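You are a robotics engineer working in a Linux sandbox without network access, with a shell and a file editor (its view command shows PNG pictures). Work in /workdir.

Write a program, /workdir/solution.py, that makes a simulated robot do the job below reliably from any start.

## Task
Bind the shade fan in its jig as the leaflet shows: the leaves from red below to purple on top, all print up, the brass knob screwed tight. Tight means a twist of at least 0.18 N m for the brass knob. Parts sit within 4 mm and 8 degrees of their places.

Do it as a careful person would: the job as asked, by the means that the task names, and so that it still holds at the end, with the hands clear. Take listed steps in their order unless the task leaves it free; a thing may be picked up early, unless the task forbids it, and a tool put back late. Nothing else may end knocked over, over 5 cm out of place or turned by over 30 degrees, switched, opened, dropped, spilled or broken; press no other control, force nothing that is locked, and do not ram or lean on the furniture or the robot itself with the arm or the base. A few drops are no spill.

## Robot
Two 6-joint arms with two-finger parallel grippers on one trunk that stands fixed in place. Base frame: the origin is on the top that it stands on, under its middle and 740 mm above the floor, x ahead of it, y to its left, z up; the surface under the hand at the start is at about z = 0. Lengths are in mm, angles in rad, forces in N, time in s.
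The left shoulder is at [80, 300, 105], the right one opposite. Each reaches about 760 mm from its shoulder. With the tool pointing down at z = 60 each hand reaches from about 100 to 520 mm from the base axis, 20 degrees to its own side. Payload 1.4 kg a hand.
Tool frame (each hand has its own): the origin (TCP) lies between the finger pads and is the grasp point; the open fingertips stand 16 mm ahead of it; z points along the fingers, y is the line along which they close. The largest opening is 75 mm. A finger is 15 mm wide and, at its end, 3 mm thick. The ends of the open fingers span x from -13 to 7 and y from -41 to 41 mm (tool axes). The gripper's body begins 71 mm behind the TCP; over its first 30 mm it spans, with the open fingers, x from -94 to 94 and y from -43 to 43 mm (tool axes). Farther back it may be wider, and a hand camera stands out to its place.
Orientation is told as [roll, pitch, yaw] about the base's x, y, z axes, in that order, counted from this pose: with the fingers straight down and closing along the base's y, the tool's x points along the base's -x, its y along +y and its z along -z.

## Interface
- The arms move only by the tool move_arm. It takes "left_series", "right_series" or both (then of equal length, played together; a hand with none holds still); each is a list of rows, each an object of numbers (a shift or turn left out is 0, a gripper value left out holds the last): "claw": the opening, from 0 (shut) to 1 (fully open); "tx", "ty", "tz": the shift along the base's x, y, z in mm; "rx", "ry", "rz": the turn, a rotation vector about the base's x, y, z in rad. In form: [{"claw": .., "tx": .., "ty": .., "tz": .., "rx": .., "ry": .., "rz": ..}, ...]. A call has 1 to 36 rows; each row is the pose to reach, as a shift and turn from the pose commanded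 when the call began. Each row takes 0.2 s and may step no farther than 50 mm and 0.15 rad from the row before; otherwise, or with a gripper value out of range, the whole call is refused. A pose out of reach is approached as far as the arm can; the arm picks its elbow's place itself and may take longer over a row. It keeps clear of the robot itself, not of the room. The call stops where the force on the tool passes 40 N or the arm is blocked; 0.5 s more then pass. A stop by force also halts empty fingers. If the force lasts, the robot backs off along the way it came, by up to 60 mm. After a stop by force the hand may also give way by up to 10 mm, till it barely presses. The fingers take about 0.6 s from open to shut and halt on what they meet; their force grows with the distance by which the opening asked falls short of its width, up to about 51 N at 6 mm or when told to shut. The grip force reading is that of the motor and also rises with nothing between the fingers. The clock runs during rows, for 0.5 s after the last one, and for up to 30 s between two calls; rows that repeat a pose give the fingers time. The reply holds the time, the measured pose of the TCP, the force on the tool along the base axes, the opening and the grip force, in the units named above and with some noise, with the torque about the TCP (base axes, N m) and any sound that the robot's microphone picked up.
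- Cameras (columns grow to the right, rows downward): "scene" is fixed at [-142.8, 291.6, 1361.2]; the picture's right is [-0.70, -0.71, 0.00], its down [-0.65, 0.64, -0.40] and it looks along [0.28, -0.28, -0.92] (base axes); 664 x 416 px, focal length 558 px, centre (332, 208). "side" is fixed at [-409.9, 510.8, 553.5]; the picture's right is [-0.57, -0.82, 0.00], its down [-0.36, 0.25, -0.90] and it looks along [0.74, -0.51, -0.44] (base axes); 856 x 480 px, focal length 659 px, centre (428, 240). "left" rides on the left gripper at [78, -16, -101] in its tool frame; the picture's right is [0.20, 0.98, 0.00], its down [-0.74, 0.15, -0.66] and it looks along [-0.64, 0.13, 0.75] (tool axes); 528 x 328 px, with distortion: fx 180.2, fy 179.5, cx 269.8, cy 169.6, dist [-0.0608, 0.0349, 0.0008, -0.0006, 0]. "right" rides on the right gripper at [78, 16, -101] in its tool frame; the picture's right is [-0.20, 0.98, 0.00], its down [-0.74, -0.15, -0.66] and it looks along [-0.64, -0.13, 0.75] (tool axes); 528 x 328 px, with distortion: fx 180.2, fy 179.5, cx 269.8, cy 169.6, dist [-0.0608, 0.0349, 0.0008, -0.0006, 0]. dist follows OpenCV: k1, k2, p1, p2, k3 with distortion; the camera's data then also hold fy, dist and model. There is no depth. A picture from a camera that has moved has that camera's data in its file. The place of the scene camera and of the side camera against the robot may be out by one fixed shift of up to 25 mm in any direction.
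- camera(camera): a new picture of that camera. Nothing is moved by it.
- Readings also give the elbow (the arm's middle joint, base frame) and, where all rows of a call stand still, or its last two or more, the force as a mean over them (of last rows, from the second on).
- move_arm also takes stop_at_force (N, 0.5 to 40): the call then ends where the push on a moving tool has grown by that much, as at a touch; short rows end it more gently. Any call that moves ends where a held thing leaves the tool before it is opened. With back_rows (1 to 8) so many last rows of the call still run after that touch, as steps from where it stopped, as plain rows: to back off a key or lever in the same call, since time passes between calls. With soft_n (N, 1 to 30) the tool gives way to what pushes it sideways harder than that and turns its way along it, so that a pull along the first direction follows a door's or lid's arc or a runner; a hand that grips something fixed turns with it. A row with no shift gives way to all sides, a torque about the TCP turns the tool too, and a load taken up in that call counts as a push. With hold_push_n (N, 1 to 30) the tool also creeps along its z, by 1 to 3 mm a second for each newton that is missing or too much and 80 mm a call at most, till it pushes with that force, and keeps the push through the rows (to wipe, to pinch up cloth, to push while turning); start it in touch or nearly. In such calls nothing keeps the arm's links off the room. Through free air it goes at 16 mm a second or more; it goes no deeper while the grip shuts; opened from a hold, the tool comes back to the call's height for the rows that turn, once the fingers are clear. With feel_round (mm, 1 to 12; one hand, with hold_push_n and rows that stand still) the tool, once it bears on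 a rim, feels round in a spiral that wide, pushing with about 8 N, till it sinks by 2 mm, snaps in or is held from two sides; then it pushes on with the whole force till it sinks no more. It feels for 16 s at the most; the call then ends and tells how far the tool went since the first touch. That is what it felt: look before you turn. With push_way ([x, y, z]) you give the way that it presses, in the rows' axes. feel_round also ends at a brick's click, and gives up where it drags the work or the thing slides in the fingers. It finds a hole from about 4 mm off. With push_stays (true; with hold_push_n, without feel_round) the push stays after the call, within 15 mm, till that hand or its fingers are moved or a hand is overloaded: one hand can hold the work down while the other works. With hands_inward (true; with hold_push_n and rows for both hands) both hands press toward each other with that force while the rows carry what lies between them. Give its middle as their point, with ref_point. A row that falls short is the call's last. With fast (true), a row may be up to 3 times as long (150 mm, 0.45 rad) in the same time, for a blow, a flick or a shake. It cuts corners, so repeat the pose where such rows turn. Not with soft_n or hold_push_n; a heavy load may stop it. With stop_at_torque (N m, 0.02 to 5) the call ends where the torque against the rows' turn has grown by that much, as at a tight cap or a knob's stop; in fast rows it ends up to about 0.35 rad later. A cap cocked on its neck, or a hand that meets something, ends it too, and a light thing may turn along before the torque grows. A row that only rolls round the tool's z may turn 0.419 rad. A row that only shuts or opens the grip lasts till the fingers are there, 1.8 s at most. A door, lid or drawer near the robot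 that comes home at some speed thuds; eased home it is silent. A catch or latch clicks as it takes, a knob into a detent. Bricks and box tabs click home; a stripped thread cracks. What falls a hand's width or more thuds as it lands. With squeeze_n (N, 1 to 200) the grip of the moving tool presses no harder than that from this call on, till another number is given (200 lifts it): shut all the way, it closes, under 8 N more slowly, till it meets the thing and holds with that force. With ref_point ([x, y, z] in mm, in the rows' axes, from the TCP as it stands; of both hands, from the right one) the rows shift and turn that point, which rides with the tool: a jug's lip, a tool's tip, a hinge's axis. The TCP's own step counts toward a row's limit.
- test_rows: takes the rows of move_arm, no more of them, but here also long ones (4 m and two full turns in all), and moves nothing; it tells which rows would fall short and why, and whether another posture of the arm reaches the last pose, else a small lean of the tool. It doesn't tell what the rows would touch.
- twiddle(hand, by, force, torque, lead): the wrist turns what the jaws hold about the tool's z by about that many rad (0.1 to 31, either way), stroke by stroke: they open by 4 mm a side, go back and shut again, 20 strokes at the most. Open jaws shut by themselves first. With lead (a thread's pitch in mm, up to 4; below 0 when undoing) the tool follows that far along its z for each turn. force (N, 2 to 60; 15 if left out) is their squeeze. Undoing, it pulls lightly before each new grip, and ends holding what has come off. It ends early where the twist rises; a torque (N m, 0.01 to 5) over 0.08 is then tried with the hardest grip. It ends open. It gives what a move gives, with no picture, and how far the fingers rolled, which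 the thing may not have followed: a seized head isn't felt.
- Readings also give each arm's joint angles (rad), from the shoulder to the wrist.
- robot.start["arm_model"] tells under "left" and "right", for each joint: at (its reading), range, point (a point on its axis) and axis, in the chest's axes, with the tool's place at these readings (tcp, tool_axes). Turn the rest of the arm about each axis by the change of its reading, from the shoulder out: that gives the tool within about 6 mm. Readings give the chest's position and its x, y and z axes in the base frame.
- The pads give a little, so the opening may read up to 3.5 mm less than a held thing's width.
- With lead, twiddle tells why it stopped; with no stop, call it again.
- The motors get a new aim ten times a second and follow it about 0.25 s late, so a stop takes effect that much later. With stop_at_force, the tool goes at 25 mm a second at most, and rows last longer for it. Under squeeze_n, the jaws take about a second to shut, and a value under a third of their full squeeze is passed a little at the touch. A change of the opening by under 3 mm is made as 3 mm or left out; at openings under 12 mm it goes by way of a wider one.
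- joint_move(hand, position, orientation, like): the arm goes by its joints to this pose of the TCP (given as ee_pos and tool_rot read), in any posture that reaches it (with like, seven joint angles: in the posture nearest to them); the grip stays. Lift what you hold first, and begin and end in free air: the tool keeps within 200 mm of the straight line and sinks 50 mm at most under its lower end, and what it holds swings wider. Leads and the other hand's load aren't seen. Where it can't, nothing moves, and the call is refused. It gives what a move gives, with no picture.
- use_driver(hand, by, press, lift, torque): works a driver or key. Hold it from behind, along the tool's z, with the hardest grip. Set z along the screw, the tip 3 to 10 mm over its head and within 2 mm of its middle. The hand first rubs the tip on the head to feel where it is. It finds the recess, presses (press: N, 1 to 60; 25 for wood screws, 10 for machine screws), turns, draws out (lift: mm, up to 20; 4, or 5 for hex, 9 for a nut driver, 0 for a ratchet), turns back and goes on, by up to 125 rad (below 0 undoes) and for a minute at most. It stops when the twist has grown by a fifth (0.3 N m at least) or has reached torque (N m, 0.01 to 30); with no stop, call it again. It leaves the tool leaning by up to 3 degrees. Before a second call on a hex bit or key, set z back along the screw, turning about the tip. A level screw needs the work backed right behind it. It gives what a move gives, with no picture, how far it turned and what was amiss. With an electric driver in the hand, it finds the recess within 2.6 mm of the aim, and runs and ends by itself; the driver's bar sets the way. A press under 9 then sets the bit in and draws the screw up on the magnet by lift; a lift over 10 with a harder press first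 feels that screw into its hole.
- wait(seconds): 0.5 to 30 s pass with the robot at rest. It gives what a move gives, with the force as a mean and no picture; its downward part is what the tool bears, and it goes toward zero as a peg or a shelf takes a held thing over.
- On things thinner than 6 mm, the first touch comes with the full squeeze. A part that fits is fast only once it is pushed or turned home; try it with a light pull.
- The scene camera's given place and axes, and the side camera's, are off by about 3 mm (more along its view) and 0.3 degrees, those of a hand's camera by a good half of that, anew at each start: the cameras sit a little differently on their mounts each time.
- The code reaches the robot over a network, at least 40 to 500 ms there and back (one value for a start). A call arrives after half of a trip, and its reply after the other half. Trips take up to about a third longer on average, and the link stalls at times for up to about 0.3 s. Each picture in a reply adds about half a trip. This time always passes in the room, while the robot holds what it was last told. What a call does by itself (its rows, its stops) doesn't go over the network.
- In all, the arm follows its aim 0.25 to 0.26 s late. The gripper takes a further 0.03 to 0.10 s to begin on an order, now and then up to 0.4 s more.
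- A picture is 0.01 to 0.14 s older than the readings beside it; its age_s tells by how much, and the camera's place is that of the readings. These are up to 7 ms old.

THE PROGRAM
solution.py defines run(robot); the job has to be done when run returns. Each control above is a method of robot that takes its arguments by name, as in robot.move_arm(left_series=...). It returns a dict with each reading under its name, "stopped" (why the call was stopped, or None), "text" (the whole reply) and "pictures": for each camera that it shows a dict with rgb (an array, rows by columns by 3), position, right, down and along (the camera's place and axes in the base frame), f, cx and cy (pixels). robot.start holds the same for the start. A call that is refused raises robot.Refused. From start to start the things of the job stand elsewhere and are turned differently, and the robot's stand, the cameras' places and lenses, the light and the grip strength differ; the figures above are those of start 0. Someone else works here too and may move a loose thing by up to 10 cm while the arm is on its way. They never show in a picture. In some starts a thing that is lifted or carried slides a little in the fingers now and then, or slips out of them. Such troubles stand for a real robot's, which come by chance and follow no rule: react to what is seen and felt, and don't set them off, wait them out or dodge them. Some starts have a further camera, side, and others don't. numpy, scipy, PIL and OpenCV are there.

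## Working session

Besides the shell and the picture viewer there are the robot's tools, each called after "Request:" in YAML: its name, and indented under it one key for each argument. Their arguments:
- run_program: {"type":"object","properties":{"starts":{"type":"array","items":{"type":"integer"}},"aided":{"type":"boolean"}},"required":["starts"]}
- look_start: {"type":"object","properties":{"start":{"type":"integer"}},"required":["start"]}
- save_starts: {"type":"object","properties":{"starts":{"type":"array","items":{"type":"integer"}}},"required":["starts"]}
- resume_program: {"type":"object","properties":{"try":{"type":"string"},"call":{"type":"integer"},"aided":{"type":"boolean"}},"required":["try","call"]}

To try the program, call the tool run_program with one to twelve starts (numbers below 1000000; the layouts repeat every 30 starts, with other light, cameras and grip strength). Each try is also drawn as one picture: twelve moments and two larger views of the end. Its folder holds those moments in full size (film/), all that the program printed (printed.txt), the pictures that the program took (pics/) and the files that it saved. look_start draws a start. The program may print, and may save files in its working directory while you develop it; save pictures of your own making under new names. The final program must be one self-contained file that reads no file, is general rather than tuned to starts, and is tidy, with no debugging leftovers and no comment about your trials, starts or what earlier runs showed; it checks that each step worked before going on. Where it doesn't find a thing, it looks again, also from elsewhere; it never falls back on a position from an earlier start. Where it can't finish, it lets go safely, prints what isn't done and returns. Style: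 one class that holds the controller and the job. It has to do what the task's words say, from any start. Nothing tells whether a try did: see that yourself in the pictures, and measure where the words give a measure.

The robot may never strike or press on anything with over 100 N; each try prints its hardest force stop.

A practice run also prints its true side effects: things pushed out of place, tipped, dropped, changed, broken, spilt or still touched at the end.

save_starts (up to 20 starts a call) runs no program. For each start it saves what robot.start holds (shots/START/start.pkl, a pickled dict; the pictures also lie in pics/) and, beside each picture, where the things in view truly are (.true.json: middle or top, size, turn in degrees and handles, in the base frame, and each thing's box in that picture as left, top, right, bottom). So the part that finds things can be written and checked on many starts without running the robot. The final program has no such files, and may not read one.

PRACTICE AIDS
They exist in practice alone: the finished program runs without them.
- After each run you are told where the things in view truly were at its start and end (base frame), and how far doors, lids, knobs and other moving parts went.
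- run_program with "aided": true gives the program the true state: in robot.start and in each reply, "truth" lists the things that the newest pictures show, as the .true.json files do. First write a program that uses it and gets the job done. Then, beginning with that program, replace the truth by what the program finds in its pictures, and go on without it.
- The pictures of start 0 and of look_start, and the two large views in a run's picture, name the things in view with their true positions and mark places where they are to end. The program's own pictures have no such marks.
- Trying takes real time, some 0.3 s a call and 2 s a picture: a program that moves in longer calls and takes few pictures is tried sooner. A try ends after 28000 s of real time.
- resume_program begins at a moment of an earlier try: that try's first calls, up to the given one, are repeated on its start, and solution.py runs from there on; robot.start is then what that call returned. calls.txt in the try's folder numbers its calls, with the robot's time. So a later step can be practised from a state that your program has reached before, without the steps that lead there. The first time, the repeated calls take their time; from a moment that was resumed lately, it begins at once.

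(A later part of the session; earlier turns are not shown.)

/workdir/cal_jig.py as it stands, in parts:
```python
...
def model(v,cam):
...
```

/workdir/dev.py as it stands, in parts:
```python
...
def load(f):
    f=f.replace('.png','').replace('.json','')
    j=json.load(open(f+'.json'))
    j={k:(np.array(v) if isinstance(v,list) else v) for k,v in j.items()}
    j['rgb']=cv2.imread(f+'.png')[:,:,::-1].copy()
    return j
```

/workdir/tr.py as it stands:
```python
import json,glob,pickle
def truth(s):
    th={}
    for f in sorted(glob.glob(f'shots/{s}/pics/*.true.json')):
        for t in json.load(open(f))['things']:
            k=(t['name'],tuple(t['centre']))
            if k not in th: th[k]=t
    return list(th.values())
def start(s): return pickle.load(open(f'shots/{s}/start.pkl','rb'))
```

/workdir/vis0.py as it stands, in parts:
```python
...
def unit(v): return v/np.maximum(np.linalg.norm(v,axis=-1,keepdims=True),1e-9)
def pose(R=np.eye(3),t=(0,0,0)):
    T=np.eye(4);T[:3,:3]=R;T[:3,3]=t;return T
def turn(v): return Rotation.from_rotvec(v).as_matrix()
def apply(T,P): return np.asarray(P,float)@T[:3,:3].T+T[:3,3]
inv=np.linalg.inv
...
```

View /workdir/v/a.png

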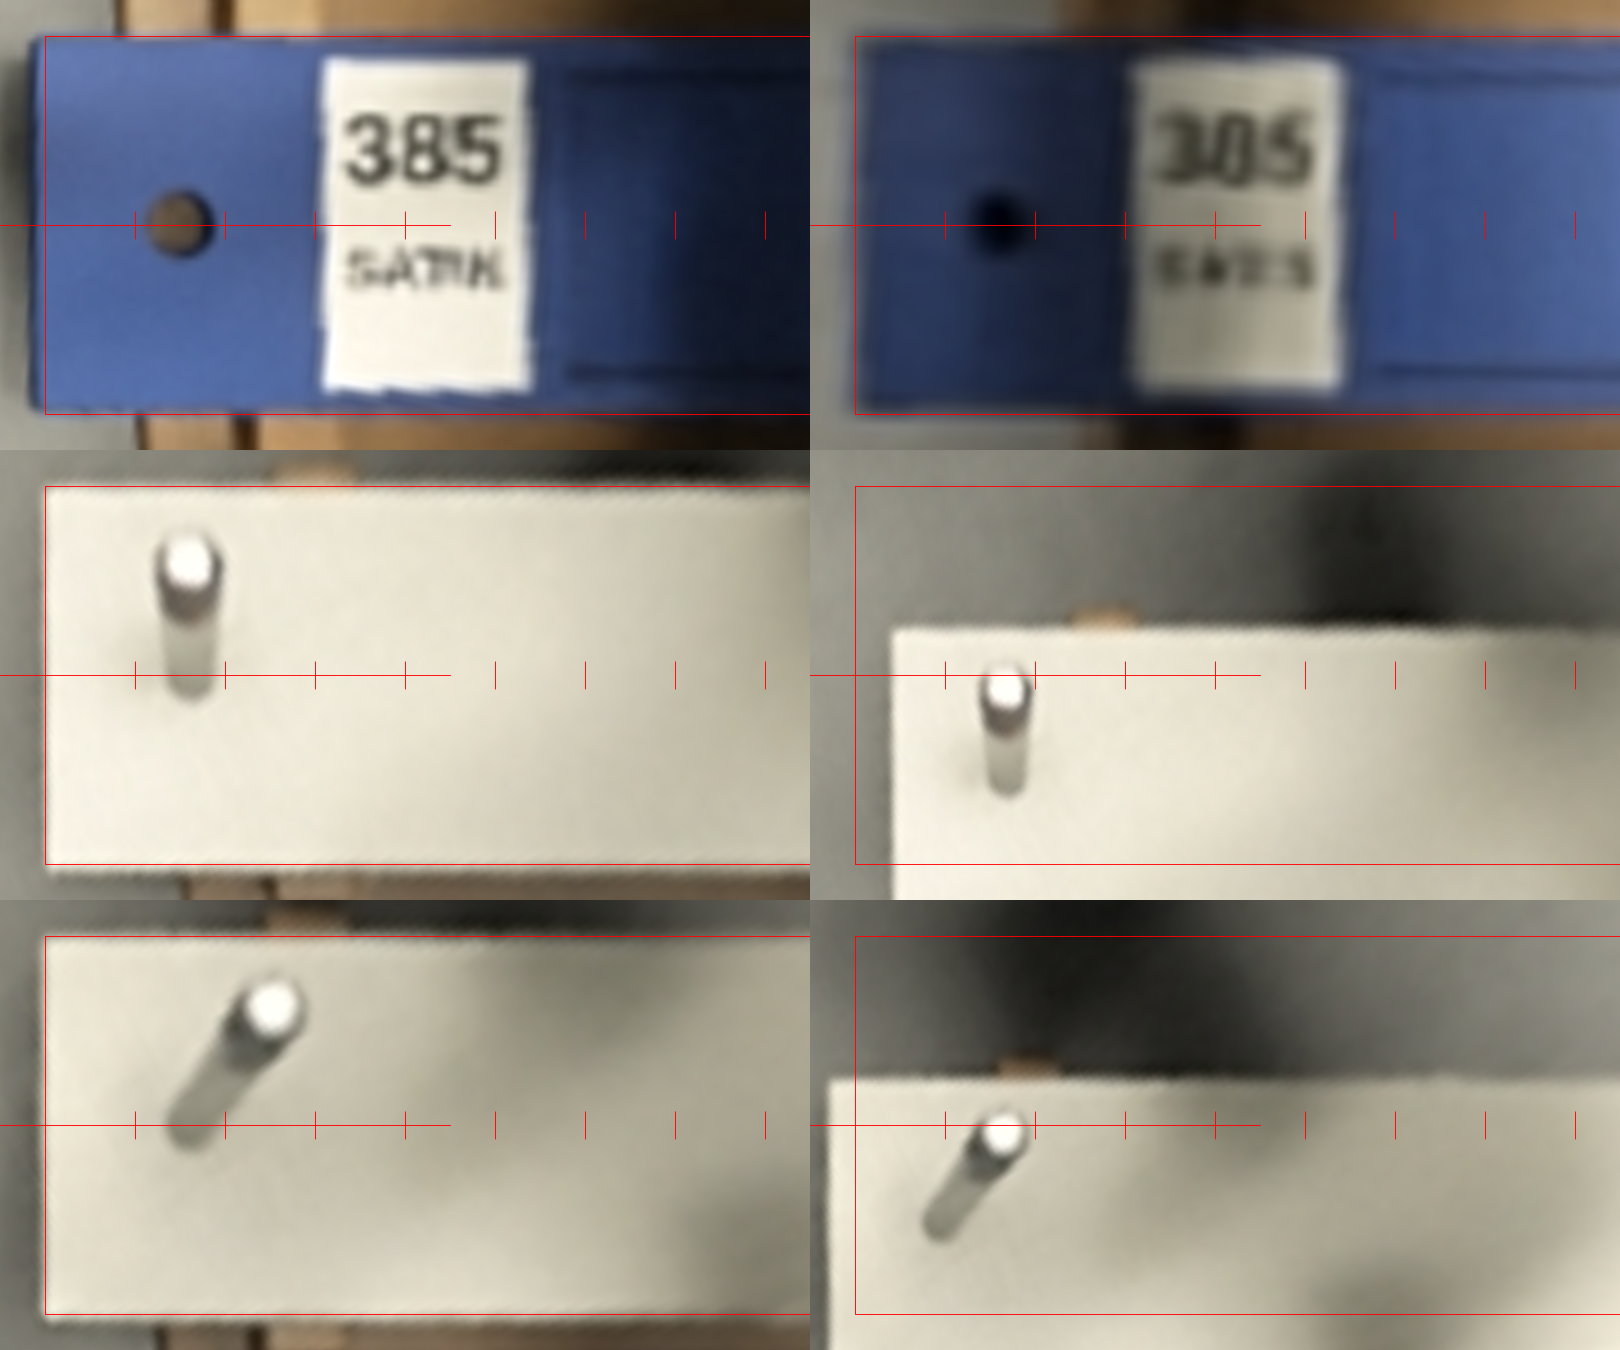

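```bash
cd /workdir
for s in 1 14 20; do stat -c '%y %n' runs/006_start$s/solution.py runs/006_start$s/pics/000_left.png runs/006_start$s/rec.pkl runs/006_start$s/film.png; done
cat > arm0.py <<'E'
class Arm:
    """Kinematics of one arm, worked out from the robot's own model of it."""
    JOINTS = [0, 1, 3, 4, 5, 6]
    SQUARE = np.array([0, 0, 1, 1, 1, 0]) * np.pi / 2

    def __init__(self, model, chest):
        self.at = np.array(model['at'])[self.JOINTS]
        self.range = np.array(model['range'])[self.JOINTS]
        self.points = np.array(model['point'])[self.JOINTS] + chest
        self.axes = unit(np.array(model['axis'])[self.JOINTS])
        self.tool = pose(Rotation.from_matrix(np.array(model['tool_axes']).T).as_matrix(),
                         np.array(model['tcp']) + chest)
        tool, points, axes = self.chain(self.SQUARE)
        self.sign = np.sign([axes[0, 2], axes[4, 0], axes[5, 2]])
        self.base = points[0, :2]
        self.shoulder = np.array([points[1, 0] - points[0, 0], points[1, 2]])
        self.upper = points[2, 2] - points[1, 2]
        self.fore = (points[3] - points[2])[[0, 2]]
        self.drop = points[3, 2] - points[4, 2]
        self.wrist = apply(inv(tool), [points[5, 0], points[5, 1], points[4, 2]])

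    def chain(self, q):
        """The tool's pose, and a point and the direction of each joint's axis."""
        T, points, axes = np.eye(4), [], []
        for point, axis, R in zip(self.points, self.axes, turn(self.axes * (q - self.at)[:, None])):
            points.append(apply(T, point))
            axes.append(T[:3, :3] @ axis)
            T = T @ pose(R, point - R @ point)
        return T @ self.tool, np.array(points), np.array(axes)

    def forward(self, q):
        return self.chain(q)[0]

    def inverse(self, T):
        """Joint angles for a pose of the tool, whatever their limits; None beyond the arm's length."""
        wrist = apply(T, self.wrist)
        out = wrist[:2] - self.base
        heading = np.arctan2(out[1], out[0])
        M = turn([0, 0, -heading]) @ T[:3, :3] @ DOWN
        pitch, side, roll = np.arctan2(M[0, 2], M[2, 2]), -np.arcsin(M[1, 2]), np.arctan2(M[1, 0], M[1, 1])
        r = np.linalg.norm(out) + self.drop * np.sin(pitch) - self.shoulder[0]
        z = wrist[2] + self.drop * np.cos(pitch) - self.shoulder[1]
        fore = np.linalg.norm(self.fore)
        cosine = (r * r + z * z - self.upper ** 2 - fore ** 2) / (2 * self.upper * fore)
        if abs(cosine) > 1:
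            return None
        bend = np.arccos(cosine)
        lift = np.arctan2(r, z) - np.arctan2(fore * np.sin(bend), self.upper + fore * cosine)
        elbow = bend + np.pi / 2 - np.arctan2(*self.fore)
        return np.array([self.sign[0] * heading, lift, elbow, pitch + np.pi - lift - elbow,
                         np.pi / 2 + self.sign[1] * side, self.sign[2] * roll])

    def slack(self, q):
        """How far the nearest joint is from an end of its range."""
        return -9 if q is None else min((q - self.range[:, 0]).min(), (self.range[:, 1] - q).min())
DOWN = np.diag([-1., 1., -1.])
E
cat > feas.py <<'E'
from vis0 import *
exec(open('arm0.py').read())
from tr import *
def P(x,y,z,a): return pose(turn([0,0,np.radians(a)]),(x,y,z))
def grip(flip,tilt,gx):
    # flip=+1: camera on hole side. tilt>0: body leans toward hole
    R=turn([0,-np.radians(tilt),0])@turn([0,0,0 if flip>0 else np.pi])@DOWN
    return pose(R,np.array([gx,0,2])-R[:,2]*9)
for s in range(30):
    d=start(s);A={h:Arm(d['arm_model'][h],np.array([0,0,105.])) for h in('left','right')}
    if s==0:
        for h,a in A.items():
            q=np.array([.3,.4,1.5,1.1,1.3,.7]);print(a.inverse(a.forward(q))-q,a.wrist)
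    T={t['name']:t for t in truth(s)}
    j=T['binding jig'];line=f"{s:2d} J{j['centre'][:2]}{j['yaw']:5.0f} "
    for n in['back cover']+[c+' shade leaf' for c in'red orange yellow green teal blue purple'.split()]+['front cover']:
        t=T[n];L=P(*t['centre'][:2],14,t['yaw']);opts=[]
        for h,a in A.items():
            for flip in(1,-1):
                for tilt in range(-30,31,5):
                    G=grip(flip,tilt,-25)
                    Ts=[L@G,pose(t=(0,0,30))@L@G]+[P(*j['centre'][:2],z,j['yaw'])@pose(t=(sh,0,0))@G for z,sh in((20,0),(75,0),(75,30))]
                    if min(a.slack(a.inverse(x)) for x in Ts)>.07: opts.append((abs(tilt)+(20 if flip<0 else 0),h[0]+('N' if flip>0 else 'f')+str(tilt)))
        line+='%-7s'%(min(opts)[1] if opts else '---')
    print(line)
E
python3 feas.py
```

```text
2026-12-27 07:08:41.081965972 +0000 runs/006_start1/solution.py
1970-01-01 00:00:00.000000000 +0000 runs/006_start1/pics/000_left.png
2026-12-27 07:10:58.598331336 +0000 runs/006_start1/rec.pkl
1970-01-01 00:00:00.000000000 +0000 runs/006_start1/film.png
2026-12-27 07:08:40.560951825 +0000 runs/006_start14/solution.py
1970-01-01 00:00:00.000000000 +0000 runs/006_start14/pics/000_left.png
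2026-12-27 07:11:41.526329408 +0000 runs/006_start14/rec.pkl
1970-01-01 00:00:00.000000000 +0000 runs/006_start14/film.png
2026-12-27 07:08:41.245633815 +0000 runs/006_start20/solution.py
1970-01-01 00:00:00.000000000 +0000 runs/006_start20/pics/000_left.png
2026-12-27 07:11:04.458331073 +0000 runs/006_start20/rec.pkl
1970-01-01 00:00:00.000000000 +0000 runs/006_start20/film.png
[ 5.10673997e-06  8.78210098e-05 -2.43514179e-04 -5.28632858e-05
 -8.05504919e-06  6.69330996e-06] [-4.40620887e+01 -2.01397960e-02 -1.66276227e+02]
[ 3.37280684e-05 -3.41203609e-04  4.56770747e-04 -4.68311843e-05
  8.64375695e-05 -1.44318335e-04] [-4.40184362e+01 -5.58800759e-03 -1.66243782e+02]
 0 J[237.0, -124.0]  168 rf-5   rf-20  rN-10  rN-10  rf-15  rf-5   rN-10  rN-10  rf-10  
 1 J[305.0, -120.0]  -90 lN20   lN15   rf0    rf0    lN15   lN15   rf0    rf0    lN15   
 2 J[305.0, -220.0]  -90 rN0    rf-20  rN0    rN0    rf-5   rf0    rN0    rN0    rf0    
 3 J[229.0, -180.0]  159 rN-15  rf-15  rN-10  rN-10  rf0    rf0    rN-10  rN-10  rf0    
 4 J[305.0, -120.0]  -90 rf-5   lN15   rf0    rf0    lN15   lN15   rf0    rf0    lN15   
 5 J[305.0, -170.0]  -90 rN-5   lN25   rN-5   rN-5   lN25   rf0    rN-5   rN-5   rf0    
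 6 J[305.0, -120.0]  -90 rf0    lN15   rN-25  rN-25  lN15   lN15   rN-25  rf0    lN15   
 7 J[255.0, -170.0]  -90 rN-10  lN20   rN-10  rN-10  lN20   lN20   rN-10  rN-10  lN20   
 8 J[305.0, -220.0]  -90 rN0    rf-5   rN0    rN0    rf0    rf0    rN0    rN0    rf0    
 9 J[254.0, 444.0]   20 lN0    ---    lN0    lN0    ---    ---    lN0    lN0    ---    
10 J[248.0, -133.0]  -80 rN-10  lN10   rN-10  rN-10  lN10   lN10   rN-10  rN-10  lN10   
11 J[305.0, -120.0]  -90 rN-25  lN15   rf0    rf0    lN15   lN15   rf0    rf0    lN15   
12 J[293.0, -134.0]  -99 rf0    lN15   rf0    rf0    lN15   lN15   rf0    rf0    lN15   
13 J[255.0, 295.0]  172 lf0    lf0    ---    ---    lf0    lf0    ---    lf5    lf0    
14 J[309.0, -148.0]   89 rf5    ---    rN0    rN0    ---    ---    rN0    rN0    ---    
15 J[233.0, 377.0]   -4 lN0    ---    lN0    lN0    ---    ---    lN0    lN0    ---    
16 J[281.0, -131.0]  100 rf0    ---    rN0    rN0    ---    rf-5   rN0    rN0    rf-5   
17 J[305.0, -120.0]  -90 rf0    lN15   rf0    rN-25  lN15   lN15   rf0    rf0    lN15   
18 J[305.0, -120.0]  -90 ---    lN15   rf0    rf0    lN15   lN15   rf0    rf0    lN15   
19 J[211.0, -166.0] -173 rf0    lN-30  rf0    rf0    lN-30  rf-5   rf0    rf0    rf-5   
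20 J[300.0, -142.0]   82 rN0    ---    rN0    rN0    ---    ---    rN0    rN0    ---    
21 J[252.0, 283.0]  -53 lN0    ---    lN0    lN0    lf10   lf10   lN0    lN0    lf10   
22 J[305.0, -220.0]  -90 rN0    rN-15  rN0    rN0    rN-20  rf0    rN0    rN0    rf0    
23 J[242.0, -172.0]  150 rN0    rf-10  rN0    rN0    rf-5   rf0    rN0    rN0    rf0    
24 J[255.0, 307.0] -169 lf0    lf0    lf0    lf20   lf0    lf0    lf0    lf0    lf0    
25 J[305.0, -120.0]  -90 rf0    lN15   rf0    rf0    lN15   lN15   rf0    rf0    lN15   
26 J[200.0, -122.0]  -55 rf0    lN10   rN0    rN0    lN10   lN10   rN0    rN0    lN10   
27 J[195.0, -37.0] -173 lf-15  lN0    rN-15  rN-15  lN0    lN0    rN-15  rN-15  lN0    
28 J[301.0, -146.0]  -93 lN20   lN20   rN-20  rN-20  lN20   lN20   rN-20  rN-20  lN20   
29 J[305.0, 380.0]  -90 lN0    lf0    lN0    lN0    lf0    lf0    lN0    lN0    lf0    
```

```bash
cd /workdir
cat > ctl0.py <<'E'
import pickle,time
class Ctl:
    def __init__(s,robot):
        s.r=robot;s.last=robot.start
        s.arm={h:Arm(robot.start['arm_model'][h],np.array(robot.start['chest position'])) for h in('left','right')}
        s.aim={h:s.q(h) for h in s.arm};s.f=open('log.txt','w');s.n=0
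    def log(s,*a):
        np.set_printoptions(suppress=True,linewidth=200,precision=2)
        print(s.n,s.last['clock'],*a,file=s.f,flush=True)
    def call(s,name,**k):
        r=getattr(s.r,name)(**k);s.n+=1
        if 'left_ee_pos' in r: s.last=r
        return r
    def q(s,h): return np.array(s.last[h+'_joint angles'])[Arm.JOINTS]
    def tool(s,h): return pose(Rotation.from_euler('xyz',s.last[h+'_tool_rot']).as_matrix()@DOWN,s.last[h+'_ee_pos'])
    def play(s,h,Q,claw=None,**k):
        a=s.arm[h];T0=a.forward(s.aim[h]);rows=[]
        for q in Q:
            T=a.forward(q)
            row=dict(zip(('tx','ty','tz','rx','ry','rz'),map(float,np.r_[T[:3,3]-T0[:3,3],Rotation.from_matrix(T[:3,:3]@T0[:3,:3].T).as_rotvec()])))
            if claw is not None: row['claw']=claw/75
            rows.append(row)
        r=s.call('move_arm',**{h+'_series':rows},**k);s.aim[h]=Q[-1]
        if r['stopped'] or 'out of reach' in r['text']:
            s.aim[h]=s.q(h);s.log('STOP',r['stopped'],[l for l in r['text'].split('\n') if 'reach' in l])
        return r
    def travel(s,h,q,step=45,**k):
        a=s.arm[h];q0=s.aim[h];n=1
        while 1:
            Q=[q0+(q-q0)*i/n for i in range(n+1)];Ts=[a.forward(x) for x in Q]
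            if all(np.linalg.norm(A[:3,3]-B[:3,3])<step and Rotation.from_matrix(A[:3,:3]@B[:3,:3].T).magnitude()<.14 for A,B in zip(Ts,Ts[1:])): break
            n+=1
        for i in range(1,n+1,36): r=s.play(h,Q[i:i+36],**k)
        return r
    def pic(s,c): return s.call('camera',camera=c)['pictures'][c]
def P(x,y,z,a): return pose(turn([0,0,np.radians(a)]),(x,y,z))
E
cat vis0.py arm0.py ctl0.py > solution.py; cat >> solution.py <<'E'
def run(robot):
    c=Ctl(robot);h='right';a=c.arm[h]
    T=pose(turn([0,0,1.57])@DOWN,(300,-100,125))
    c.call('joint_move',hand=h,position=[300,-100,125],orientation=[0,0,1.57]);qc=c.aim[h]=a.inverse(T)
    for w in (75,56,42,28,10,75):
        c.play(h,[qc]*3,claw=w);c.play('left',[c.aim['left']]*3,claw=w);c.log(w,c.last['right_grip_width'],c.last['left_grip_width']);c.pic(h);c.pic('left')
    d=np.array([6,11,10,7,7,8])*1e-3*[1,1,-1,1,1,1]
    rng=np.random.default_rng(1);rec=[]
    pats={}
    for n,a0,a1,w in((12,2,.6,1),(12,3,1,1),(12,4,1,1),(24,3,1,1),(6,3,1,1),(8,2,.6,2),(24,2,.6,1)):
        pats[(n,a0,a1,w)]=np.repeat(np.linspace(a0,a1,n)*(-1.)**np.arange(n),w)
    for rep in range(10):
        for k,p in pats.items():
            t=qc+rng.uniform(-.012,.012,6);q0=c.q(h)
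            c.play(h,[t+d*x for x in p]+[t])
            rec.append((k,t,q0,c.q(h)))
    pickle.dump(rec,open('rec.pkl','wb'))
E
```

```text
(no output)
```

Request:
run_program:
  starts: [1,17]
  aided: true

```text
start 1: the program ran to its end; ended at 287 s after 95 calls; force stops 0; side effects: none; picture: runs/007_start1/film.png
truly, at the start (base frame, mm): binding jig middle [305.0, -120.0, 32.0], turned -90.0 degrees; back cover middle [445.0, -90.0, 32.0], turned -66.0 degrees; red shade leaf middle [406.0, 156.0, 16.0], turned -88.0 degrees; orange shade leaf middle [346.0, -410.0, 16.0], turned -107.0 degrees; yellow shade leaf middle [205.0, -365.0, 16.0], turned -106.0 degrees; green shade leaf middle [332.0, 153.0, 16.0], turned -86.0 degrees; teal shade leaf middle [184.0, 146.0, 16.0], turned -85.0 degrees; blue shade leaf middle [275.0, -388.0, 16.0], turned -111.0 degrees; purple shade leaf middle [416.0, -433.0, 16.0], turned -109.0 degrees; front cover middle [258.0, 150.0, 16.0], turned -89.0 degrees; brass knob middle [393.0, -218.0, 7.0], turned 177.0 degrees; leaf rest middle [310.0, -399.0, 7.0], turned -108.0 degrees; tape cuttings box middle [575.0, 335.0, 35.0], turned -90.0 degrees; leaf rest middle [295.0, 151.0, 7.0], turned -87.0 degrees; cover rest middle [412.0, -90.0, 7.0], turned -93.0 degrees; leaflet middle [609.0, -120.0, 133.0], turned -90.0 degrees
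truly, at the end (base frame, mm): binding jig middle [305.0, -120.0, 32.0], turned -90.0 degrees; back cover middle [445.0, -90.0, 32.0], turned -66.0 degrees; red shade leaf middle [406.0, 156.0, 16.0], turned -88.0 degrees; orange shade leaf middle [346.0, -410.0, 16.0], turned -107.0 degrees; yellow shade leaf middle [205.0, -365.0, 16.0], turned -106.0 degrees; green shade leaf middle [332.0, 153.0, 16.0], turned -86.0 degrees; teal shade leaf middle [184.0, 146.0, 16.0], turned -85.0 degrees; blue shade leaf middle [275.0, -388.0, 16.0], turned -111.0 degrees; purple shade leaf middle [416.0, -433.0, 16.0], turned -109.0 degrees; front cover middle [258.0, 150.0, 16.0], turned -89.0 degrees; brass knob middle [393.0, -218.0, 7.0], turned 177.0 degrees; cover rest middle [412.0, -90.0, 7.0], turned -93.0 degrees; tape cuttings box middle [575.0, 335.0, 35.0], turned -90.0 degrees; leaf rest middle [295.0, 151.0, 7.0], turned -87.0 degrees; leaflet middle [609.0, -120.0, 133.0], turned -90.0 degrees; leaf rest middle [310.0, -399.0, 7.0], turned -108.0 degrees

start 17: the program ran to its end; ended at 293 s after 95 calls; force stops 0; side effects: none; picture: runs/007_start17/film.png
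truly, at the start (base frame, mm): binding jig middle [305.0, -120.0, 32.0], turned -90.0 degrees; back cover middle [424.0, -170.0, 36.0], turned -98.0 degrees; red shade leaf middle [328.0, 158.0, 16.0], turned -78.0 degrees; orange shade leaf middle [343.0, -372.0, 16.0], turned -75.0 degrees; yellow shade leaf middle [200.0, -409.0, 16.0], turned -74.0 degrees; green shade leaf middle [256.0, 141.0, 16.0], turned -76.0 degrees; teal shade leaf middle [112.0, 107.0, 16.0], turned -75.0 degrees; blue shade leaf middle [271.0, -391.0, 16.0], turned -79.0 degrees; purple shade leaf middle [415.0, -354.0, 16.0], turned -77.0 degrees; front cover middle [184.0, 124.0, 16.0], turned -79.0 degrees; brass knob middle [187.0, -208.0, 7.0], turned 19.0 degrees; leaf rest middle [307.0, -382.0, 7.0], turned -76.0 degrees; cover rest middle [424.0, -170.0, 7.0], turned -98.0 degrees; tape cuttings box middle [575.0, 335.0, 35.0], turned -90.0 degrees; leaf rest middle [220.0, 132.0, 7.0], turned -77.0 degrees; leaflet middle [596.0, -106.0, 133.0], turned -88.0 degrees
truly, at the end (base frame, mm): binding jig middle [305.0, -120.0, 32.0], turned -90.0 degrees; back cover middle [424.0, -170.0, 36.0], turned -98.0 degrees; red shade leaf middle [328.0, 158.0, 16.0], turned -78.0 degrees; orange shade leaf middle [343.0, -372.0, 16.0], turned -75.0 degrees; yellow shade leaf middle [200.0, -409.0, 16.0], turned -74.0 degrees; green shade leaf middle [256.0, 141.0, 16.0], turned -76.0 degrees; teal shade leaf middle [112.0, 107.0, 16.0], turned -75.0 degrees; blue shade leaf middle [271.0, -391.0, 16.0], turned -79.0 degrees; purple shade leaf middle [415.0, -354.0, 16.0], turned -77.0 degrees; front cover middle [184.0, 124.0, 16.0], turned -79.0 degrees; brass knob middle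 [187.0, -208.0, 7.0], turned 19.0 degrees; cover rest middle [424.0, -170.0, 7.0], turned -98.0 degrees; tape cuttings box middle [575.0, 335.0, 35.0], turned -90.0 degrees; leaf rest middle [220.0, 132.0, 7.0], turned -77.0 degrees; leaflet middle [596.0, -106.0, 133.0], turned -88.0 degrees; leaf rest middle [307.0, -382.0, 7.0], turned -76.0 degrees
```

```bash
cd /workdir; python3 -c "
import pickle,numpy as np,glob
np.set_printoptions(suppress=True,linewidth=200,precision=1)
for d in sorted(glob.glob('runs/007*')):
  rec=pickle.load(open(d+'/rec.pkl','rb'))
  for k in dict.fromkeys(r[0] for r in rec):
    E=np.array([r[3]-r[1] for r in rec if r[0]==k])*1000
    print(k,E.mean(0),E.std(0))
"; cat runs/007_start1/log.txt; ls runs/007_start1/pics/*.png | tr '\n' ' ' | sed 's/runs.007_start1.pics.//g'
```

```text
(12, 2, 0.6, 1) [-0.8  1.3  2.4 -0.9 -0.4 -1.3] [1.1 1.9 3.2 1.7 1.3 2.1]
(12, 3, 1, 1) [-0.4  1.4  3.2 -2.1 -1.4 -1.3] [1.3 2.  1.4 1.6 1.9 1.2]
(12, 4, 1, 1) [-0.6  0.7  3.1 -1.1 -0.9 -1.8] [1.3 1.5 1.9 1.5 1.6 1.7]
(24, 3, 1, 1) [-0.5  1.4  1.9 -0.3 -1.  -2.2] [1.2 1.1 1.7 1.5 1.8 2.9]
(6, 3, 1, 1) [ 0.3  1.9  3.8 -1.8 -0.7 -1.6] [1.8 1.7 2.2 2.4 1.7 1.5]
(8, 2, 0.6, 2) [-0.8  0.3  4.6 -1.  -0.9 -0.6] [1.4 2.4 2.3 2.7 1.3 2.4]
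(24, 2, 0.6, 1) [-0.3  1.3  2.6 -2.1  0.  -0.2] [1.3 1.7 1.6 1.9 1.5 1.4]
(12, 2, 0.6, 1) [-0.2  1.8  2.3 -0.6 -0.6 -0.9] [1.2 2.4 2.1 1.4 0.7 1.8]
(12, 3, 1, 1) [ 0.4  1.   1.8 -0.7  0.  -1. ] [1.2 1.7 2.1 2.1 1.6 2. ]
(12, 4, 1, 1) [-0.1  0.7  4.2 -0.1 -0.2  0.3] [1.5 1.9 2.6 2.  1.  1.8]
(24, 3, 1, 1) [-0.6  0.7  3.1 -0.7 -1.8 -0.2] [0.8 1.7 2.7 2.6 1.7 2.5]
(6, 3, 1, 1) [-0.1  1.4  2.9 -0.4 -0.5 -1.9] [1.1 2.2 3.4 2.5 1.  2.2]
(8, 2, 0.6, 2) [-1.   0.2  2.2  0.5 -0.9 -1.2] [1.3 1.7 2.6 1.2 1.7 2.4]
(24, 2, 0.6, 1) [-0.2  1.3  2.2 -0.7 -0.5 -0.6] [0.9 1.2 2.3 1.3 1.4 2.1]
3 3.7 75 75.0 75.0
7 6.7 56 56.1 56.1
11 9.7 42 42.0 42.0
15 12.7 28 27.9 27.9
19 15.7 10 10.1 10.1
23 19.1 75 75.0 74.8
000_left.png 000_right.png 000_scene.png 000_side.png 004_right.png 005_left.png 009_right.png 010_left.png 013_right.png 014_left.png 018_right.png 019_left.png 022_right.png 023_left.png 027_right.png 028_left.png 
```

```bash
cd /workdir; ls; wc -l *.py
```

```text
D.npy
an1.py
an2.py
arm0.py
ba.py
cal.py
cal2.py
cal_jig.py
crop.py
ctl0.py
dev.py
feas.py
kin.py
mont.py
pics
plot.py
runs
shots
solution.py
start0
tab.py
tr.py
v
vis0.py
xbase.py
zoom.py
   24 an1.py
   30 an2.py
   56 arm0.py
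   31 ba.py
   35 cal.py
   20 cal2.py
   66 cal_jig.py
   11 crop.py
   36 ctl0.py
    7 dev.py
   25 feas.py
   15 kin.py
   11 mont.py
    7 plot.py
  192 solution.py
   14 tab.py
    9 tr.py
   83 vis0.py
   35 xbase.py
   12 zoom.py
  719 total
```

```bash
cd /workdir; cat vis0.py arm0.py ctl0.py
```

```text
import numpy as np,cv2
from scipy.spatial.transform import Rotation
def unit(v): return v/np.maximum(np.linalg.norm(v,axis=-1,keepdims=True),1e-9)
def pose(R=np.eye(3),t=(0,0,0)):
    T=np.eye(4);T[:3,:3]=R;T[:3,3]=t;return T
def turn(v): return Rotation.from_rotvec(v).as_matrix()
def apply(T,P): return np.asarray(P,float)@T[:3,:3].T+T[:3,3]
inv=np.linalg.inv
class View:
    def __init__(s,pic):
        s.rgb=pic['rgb']; s.img=pic['rgb'].astype(np.float32)
        u,_,vt=np.linalg.svd(np.array([pic['right'],pic['down'],pic['along']],float));s.R=u@vt
        s.p=np.array(pic['position'],float)
        s.f=np.array([pic['f'],pic.get('fy',pic['f'])]);s.c=np.array([pic['cx'],pic['cy']])-.5
        s.k=np.array(pic.get('dist',np.zeros(5)),float)
        s.free=np.ones(s.rgb.shape[:2],bool);s.free[:3]=s.free[-3:]=False;s.free[:,:3]=s.free[:,-3:]=False
    def project(s,P):
        Q=(P-s.p)@s.R.T
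        z=np.maximum(Q[...,2],1e-3)
        x,y=Q[...,0]/z,Q[...,1]/z;r=x*x+y*y
        g=1+r*(s.k[0]+r*s.k[1])
        return np.stack([x*g+2*s.k[2]*x*y+s.k[3]*(r+2*x*x),y*g+s.k[2]*(r+2*y*y)+2*s.k[3]*x*y],-1)*s.f+s.c
    def rays(s,uv):
        K=np.array([[s.f[0],0,s.c[0]],[0,s.f[1],s.c[1]],[0,0,1]])
        q=cv2.undistortPoints(np.asarray(uv,float).reshape(-1,1,2),K,s.k)[:,0]
        return unit(np.c_[q,np.ones(len(q))]@s.R)
    def sample(s,uv):
        uv=np.clip(uv,-9,9999).astype(np.float32)
        return cv2.remap(s.img,uv[...,0],uv[...,1],cv2.INTER_CUBIC,borderMode=cv2.BORDER_REPLICATE)
    def sees(s,uv):
        h,w=s.free.shape
        return s.free[np.clip(uv[...,1]+.5,0,h-1).astype(int),np.clip(uv[...,0]+.5,0,w-1).astype(int)]
def seg(a,b,step,m=2):
    a,b=np.array(a,float),np.array(b,float);L=np.linalg.norm(b-a);n=max(2,int(L/step));t=np.linspace(m,L-m,n)[:,None]/L
    return a+(b-a)*t,np.tile((b-a)/L,(n,1))
def circ(c,r,n):
    a=np.arange(n)*2*np.pi/n
    return np.array(c)+r*np.c_[np.cos(a),np.sin(a),0*a],np.c_[-np.sin(a),np.cos(a),0*a]
def box(x,y,z0,z1,eye,step=4,sil=True):
    c=[(x,-y),(x,y),(-x,y),(-x,-y)];E=[]
    for i,w in enumerate((eye[0]-x,eye[1]-y,-eye[0]-x,-eye[1]-y)):
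        z=z0 if (w>0 and sil) else z1
        E.append(seg(c[i]+(z,),c[(i+1)%4]+(z,),step))
    return E
def pin(x,y,r,z0,z1,eye,step=3):
    d=eye[:2]-(x,y);D=np.linalg.norm(d);E=[]
    if D>2.5*r:
        a=np.arctan2(d[1],d[0]);b=np.arccos(r/D)
        for s in(1,-1):
            q=(x+r*np.cos(a+s*b),y+r*np.sin(a+s*b));E.append(seg(q+(z0,),q+(z1,),step,.5))
    return E
def candidates(v,X,T,reach):
    u=v.project(X);t=unit(v.project(X+.1*T)-u);n=np.c_[t[:,1],-t[:,0]]
    o=np.arange(-reach-1,reach+1.01,.5)
    g=u[:,None]+n[:,None]*o[None,:,None]
    pr=sum(v.sample(g+t[:,None]*k) for k in(-.8,0,.8))/3
    d=np.linalg.norm(pr[:,2:]-pr[:,:-2],axis=2);o=o[1:-1]
    a,b,c=d[:,:-2],d[:,1:-1],d[:,2:]
    pk=(b>a)&(b>=c)&v.sees(g[:,2:-2])
    off=o[1:-1]+.25*(a-c)/np.minimum(a-2*b+c,-1e-6)
    w=pk*b*b/(b*b+12**2)
    return u,n,np.where(pk,off,99),w,v.sees(u)
def fit(v,edges,T,sig=(.05,8),reaches=(8,5,3,2,2),T0=None):
    T0=T if T0 is None else T0
    W=np.diag([1/sig[0]**2]*3+[1/sig[1]**2]*3)
    for reach in reaches:
        E=edges(apply(inv(T),v.p));X=np.concatenate([e[0] for e in E]);D=np.concatenate([e[1] for e in E])
        u,n,off,w,seen=candidates(v,apply(T,X),D@T[:3,:3].T,reach)
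        for s in(reach/2,reach/3.5,reach/5):
            P=apply(T,X);uu=v.project(P);r=off-((uu-u)*n).sum(1)[:,None]
            k=w/(1+(r/s)**2)**2;j=k.argmax(1);i=np.arange(len(j));r=r[i,j];k=k[i,j]
            G=np.stack([((v.project(P+.1*e)-uu)*n).sum(1)*10 for e in np.eye(3)],1)
            J=np.c_[np.cross(P-T[:3,3],G),G];k=k/(s*s*2)
            e=np.r_[Rotation.from_matrix(T0[:3,:3]@T[:3,:3].T).as_rotvec(),T0[:3,3]-T[:3,3]]
            H=J.T@(J*k[:,None])+W
            d=np.linalg.solve(H,J.T@(k*r)+W@e)
            T=pose(turn(d[:3])@T[:3,:3],T[:3,3]+d[3:])
    return T,(w[i,j]*np.exp(-.5*(r/.6)**2)).sum(),np.linalg.inv(H),(uu,r,seen)
PINS=[(60,26,64),(60,-26,64),(-50,26,33),(-50,-26,33),(85.5,0,33),(-85.5,0,33)]
def jig_edges(eye):
    E=box(107.5,42,1.3,12,eye)+box(78,12.5,12,20,eye,sil=False)
    for x,y,z in PINS: E+=[circ((x,y,z),2,8)]+pin(x,y,4,14,z-4,eye)
    return E
class Arm:
    """Kinematics of one arm, worked out from the robot's own model of it."""
    JOINTS = [0, 1, 3, 4, 5, 6]
    SQUARE = np.array([0, 0, 1, 1, 1, 0]) * np.pi / 2

    def __init__(self, model, chest):
        self.at = np.array(model['at'])[self.JOINTS]
        self.range = np.array(model['range'])[self.JOINTS]
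        self.points = np.array(model['point'])[self.JOINTS] + chest
        self.axes = unit(np.array(model['axis'])[self.JOINTS])
        self.tool = pose(Rotation.from_matrix(np.array(model['tool_axes']).T).as_matrix(),
                         np.array(model['tcp']) + chest)
        tool, points, axes = self.chain(self.SQUARE)
        self.sign = np.sign([axes[0, 2], axes[4, 0], axes[5, 2]])
        self.base = points[0, :2]
        self.shoulder = np.array([points[1, 0] - points[0, 0], points[1, 2]])
        self.upper = points[2, 2] - points[1, 2]
        self.fore = (points[3] - points[2])[[0, 2]]
        self.drop = points[3, 2] - points[4, 2]
        self.wrist = apply(inv(tool), [points[5, 0], points[5, 1], points[4, 2]])

    def chain(self, q):
        """The tool's pose, and a point and the direction of each joint's axis."""
        T, points, axes = np.eye(4), [], []
        for point, axis, R in zip(self.points, self.axes, turn(self.axes * (q - self.at)[:, None])):
            points.append(apply(T, point))
            axes.append(T[:3, :3] @ axis)
            T = T @ pose(R, point - R @ point)
        return T @ self.tool, np.array(points), np.array(axes)

    def forward(self, q):
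        return self.chain(q)[0]

    def inverse(self, T):
        """Joint angles for a pose of the tool, whatever their limits; None beyond the arm's length."""
        wrist = apply(T, self.wrist)
        out = wrist[:2] - self.base
        heading = np.arctan2(out[1], out[0])
        M = turn([0, 0, -heading]) @ T[:3, :3] @ DOWN
        pitch, side, roll = np.arctan2(M[0, 2], M[2, 2]), -np.arcsin(M[1, 2]), np.arctan2(M[1, 0], M[1, 1])
        r = np.linalg.norm(out) + self.drop * np.sin(pitch) - self.shoulder[0]
        z = wrist[2] + self.drop * np.cos(pitch) - self.shoulder[1]
        fore = np.linalg.norm(self.fore)
        cosine = (r * r + z * z - self.upper ** 2 - fore ** 2) / (2 * self.upper * fore)
        if abs(cosine) > 1:
            return None
        bend = np.arccos(cosine)
        lift = np.arctan2(r, z) - np.arctan2(fore * np.sin(bend), self.upper + fore * cosine)
        elbow = bend + np.pi / 2 - np.arctan2(*self.fore)
        return np.array([self.sign[0] * heading, lift, elbow, pitch + np.pi - lift - elbow,
                         np.pi / 2 + self.sign[1] * side, self.sign[2] * roll])

    def slack(self, q):
        """How far the nearest joint is from an end of its range."""
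        return -9 if q is None else min((q - self.range[:, 0]).min(), (self.range[:, 1] - q).min())
DOWN = np.diag([-1., 1., -1.])
import pickle,time
class Ctl:
    def __init__(s,robot):
        s.r=robot;s.last=robot.start
        s.arm={h:Arm(robot.start['arm_model'][h],np.array(robot.start['chest position'])) for h in('left','right')}
        s.aim={h:s.q(h) for h in s.arm};s.f=open('log.txt','w');s.n=0
    def log(s,*a):
        np.set_printoptions(suppress=True,linewidth=200,precision=2)
        print(s.n,s.last['clock'],*a,file=s.f,flush=True)
    def call(s,name,**k):
        r=getattr(s.r,name)(**k);s.n+=1
        if 'left_ee_pos' in r: s.last=r
        return r
    def q(s,h): return np.array(s.last[h+'_joint angles'])[Arm.JOINTS]
    def tool(s,h): return pose(Rotation.from_euler('xyz',s.last[h+'_tool_rot']).as_matrix()@DOWN,s.last[h+'_ee_pos'])
    def play(s,h,Q,claw=None,**k):
        a=s.arm[h];T0=a.forward(s.aim[h]);rows=[]
        for q in Q:
            T=a.forward(q)
            row=dict(zip(('tx','ty','tz','rx','ry','rz'),map(float,np.r_[T[:3,3]-T0[:3,3],Rotation.from_matrix(T[:3,:3]@T0[:3,:3].T).as_rotvec()])))
            if claw is not None: row['claw']=claw/75
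            rows.append(row)
        r=s.call('move_arm',**{h+'_series':rows},**k);s.aim[h]=Q[-1]
        if r['stopped'] or 'out of reach' in r['text']:
            s.aim[h]=s.q(h);s.log('STOP',r['stopped'],[l for l in r['text'].split('\n') if 'reach' in l])
        return r
    def travel(s,h,q,step=45,**k):
        a=s.arm[h];q0=s.aim[h];n=1
        while 1:
            Q=[q0+(q-q0)*i/n for i in range(n+1)];Ts=[a.forward(x) for x in Q]
            if all(np.linalg.norm(A[:3,3]-B[:3,3])<step and Rotation.from_matrix(A[:3,:3]@B[:3,:3].T).magnitude()<.14 for A,B in zip(Ts,Ts[1:])): break
            n+=1
        for i in range(1,n+1,36): r=s.play(h,Q[i:i+36],**k)
        return r
    def pic(s,c): return s.call('camera',camera=c)['pictures'][c]
def P(x,y,z,a): return pose(turn([0,0,np.radians(a)]),(x,y,z))
```

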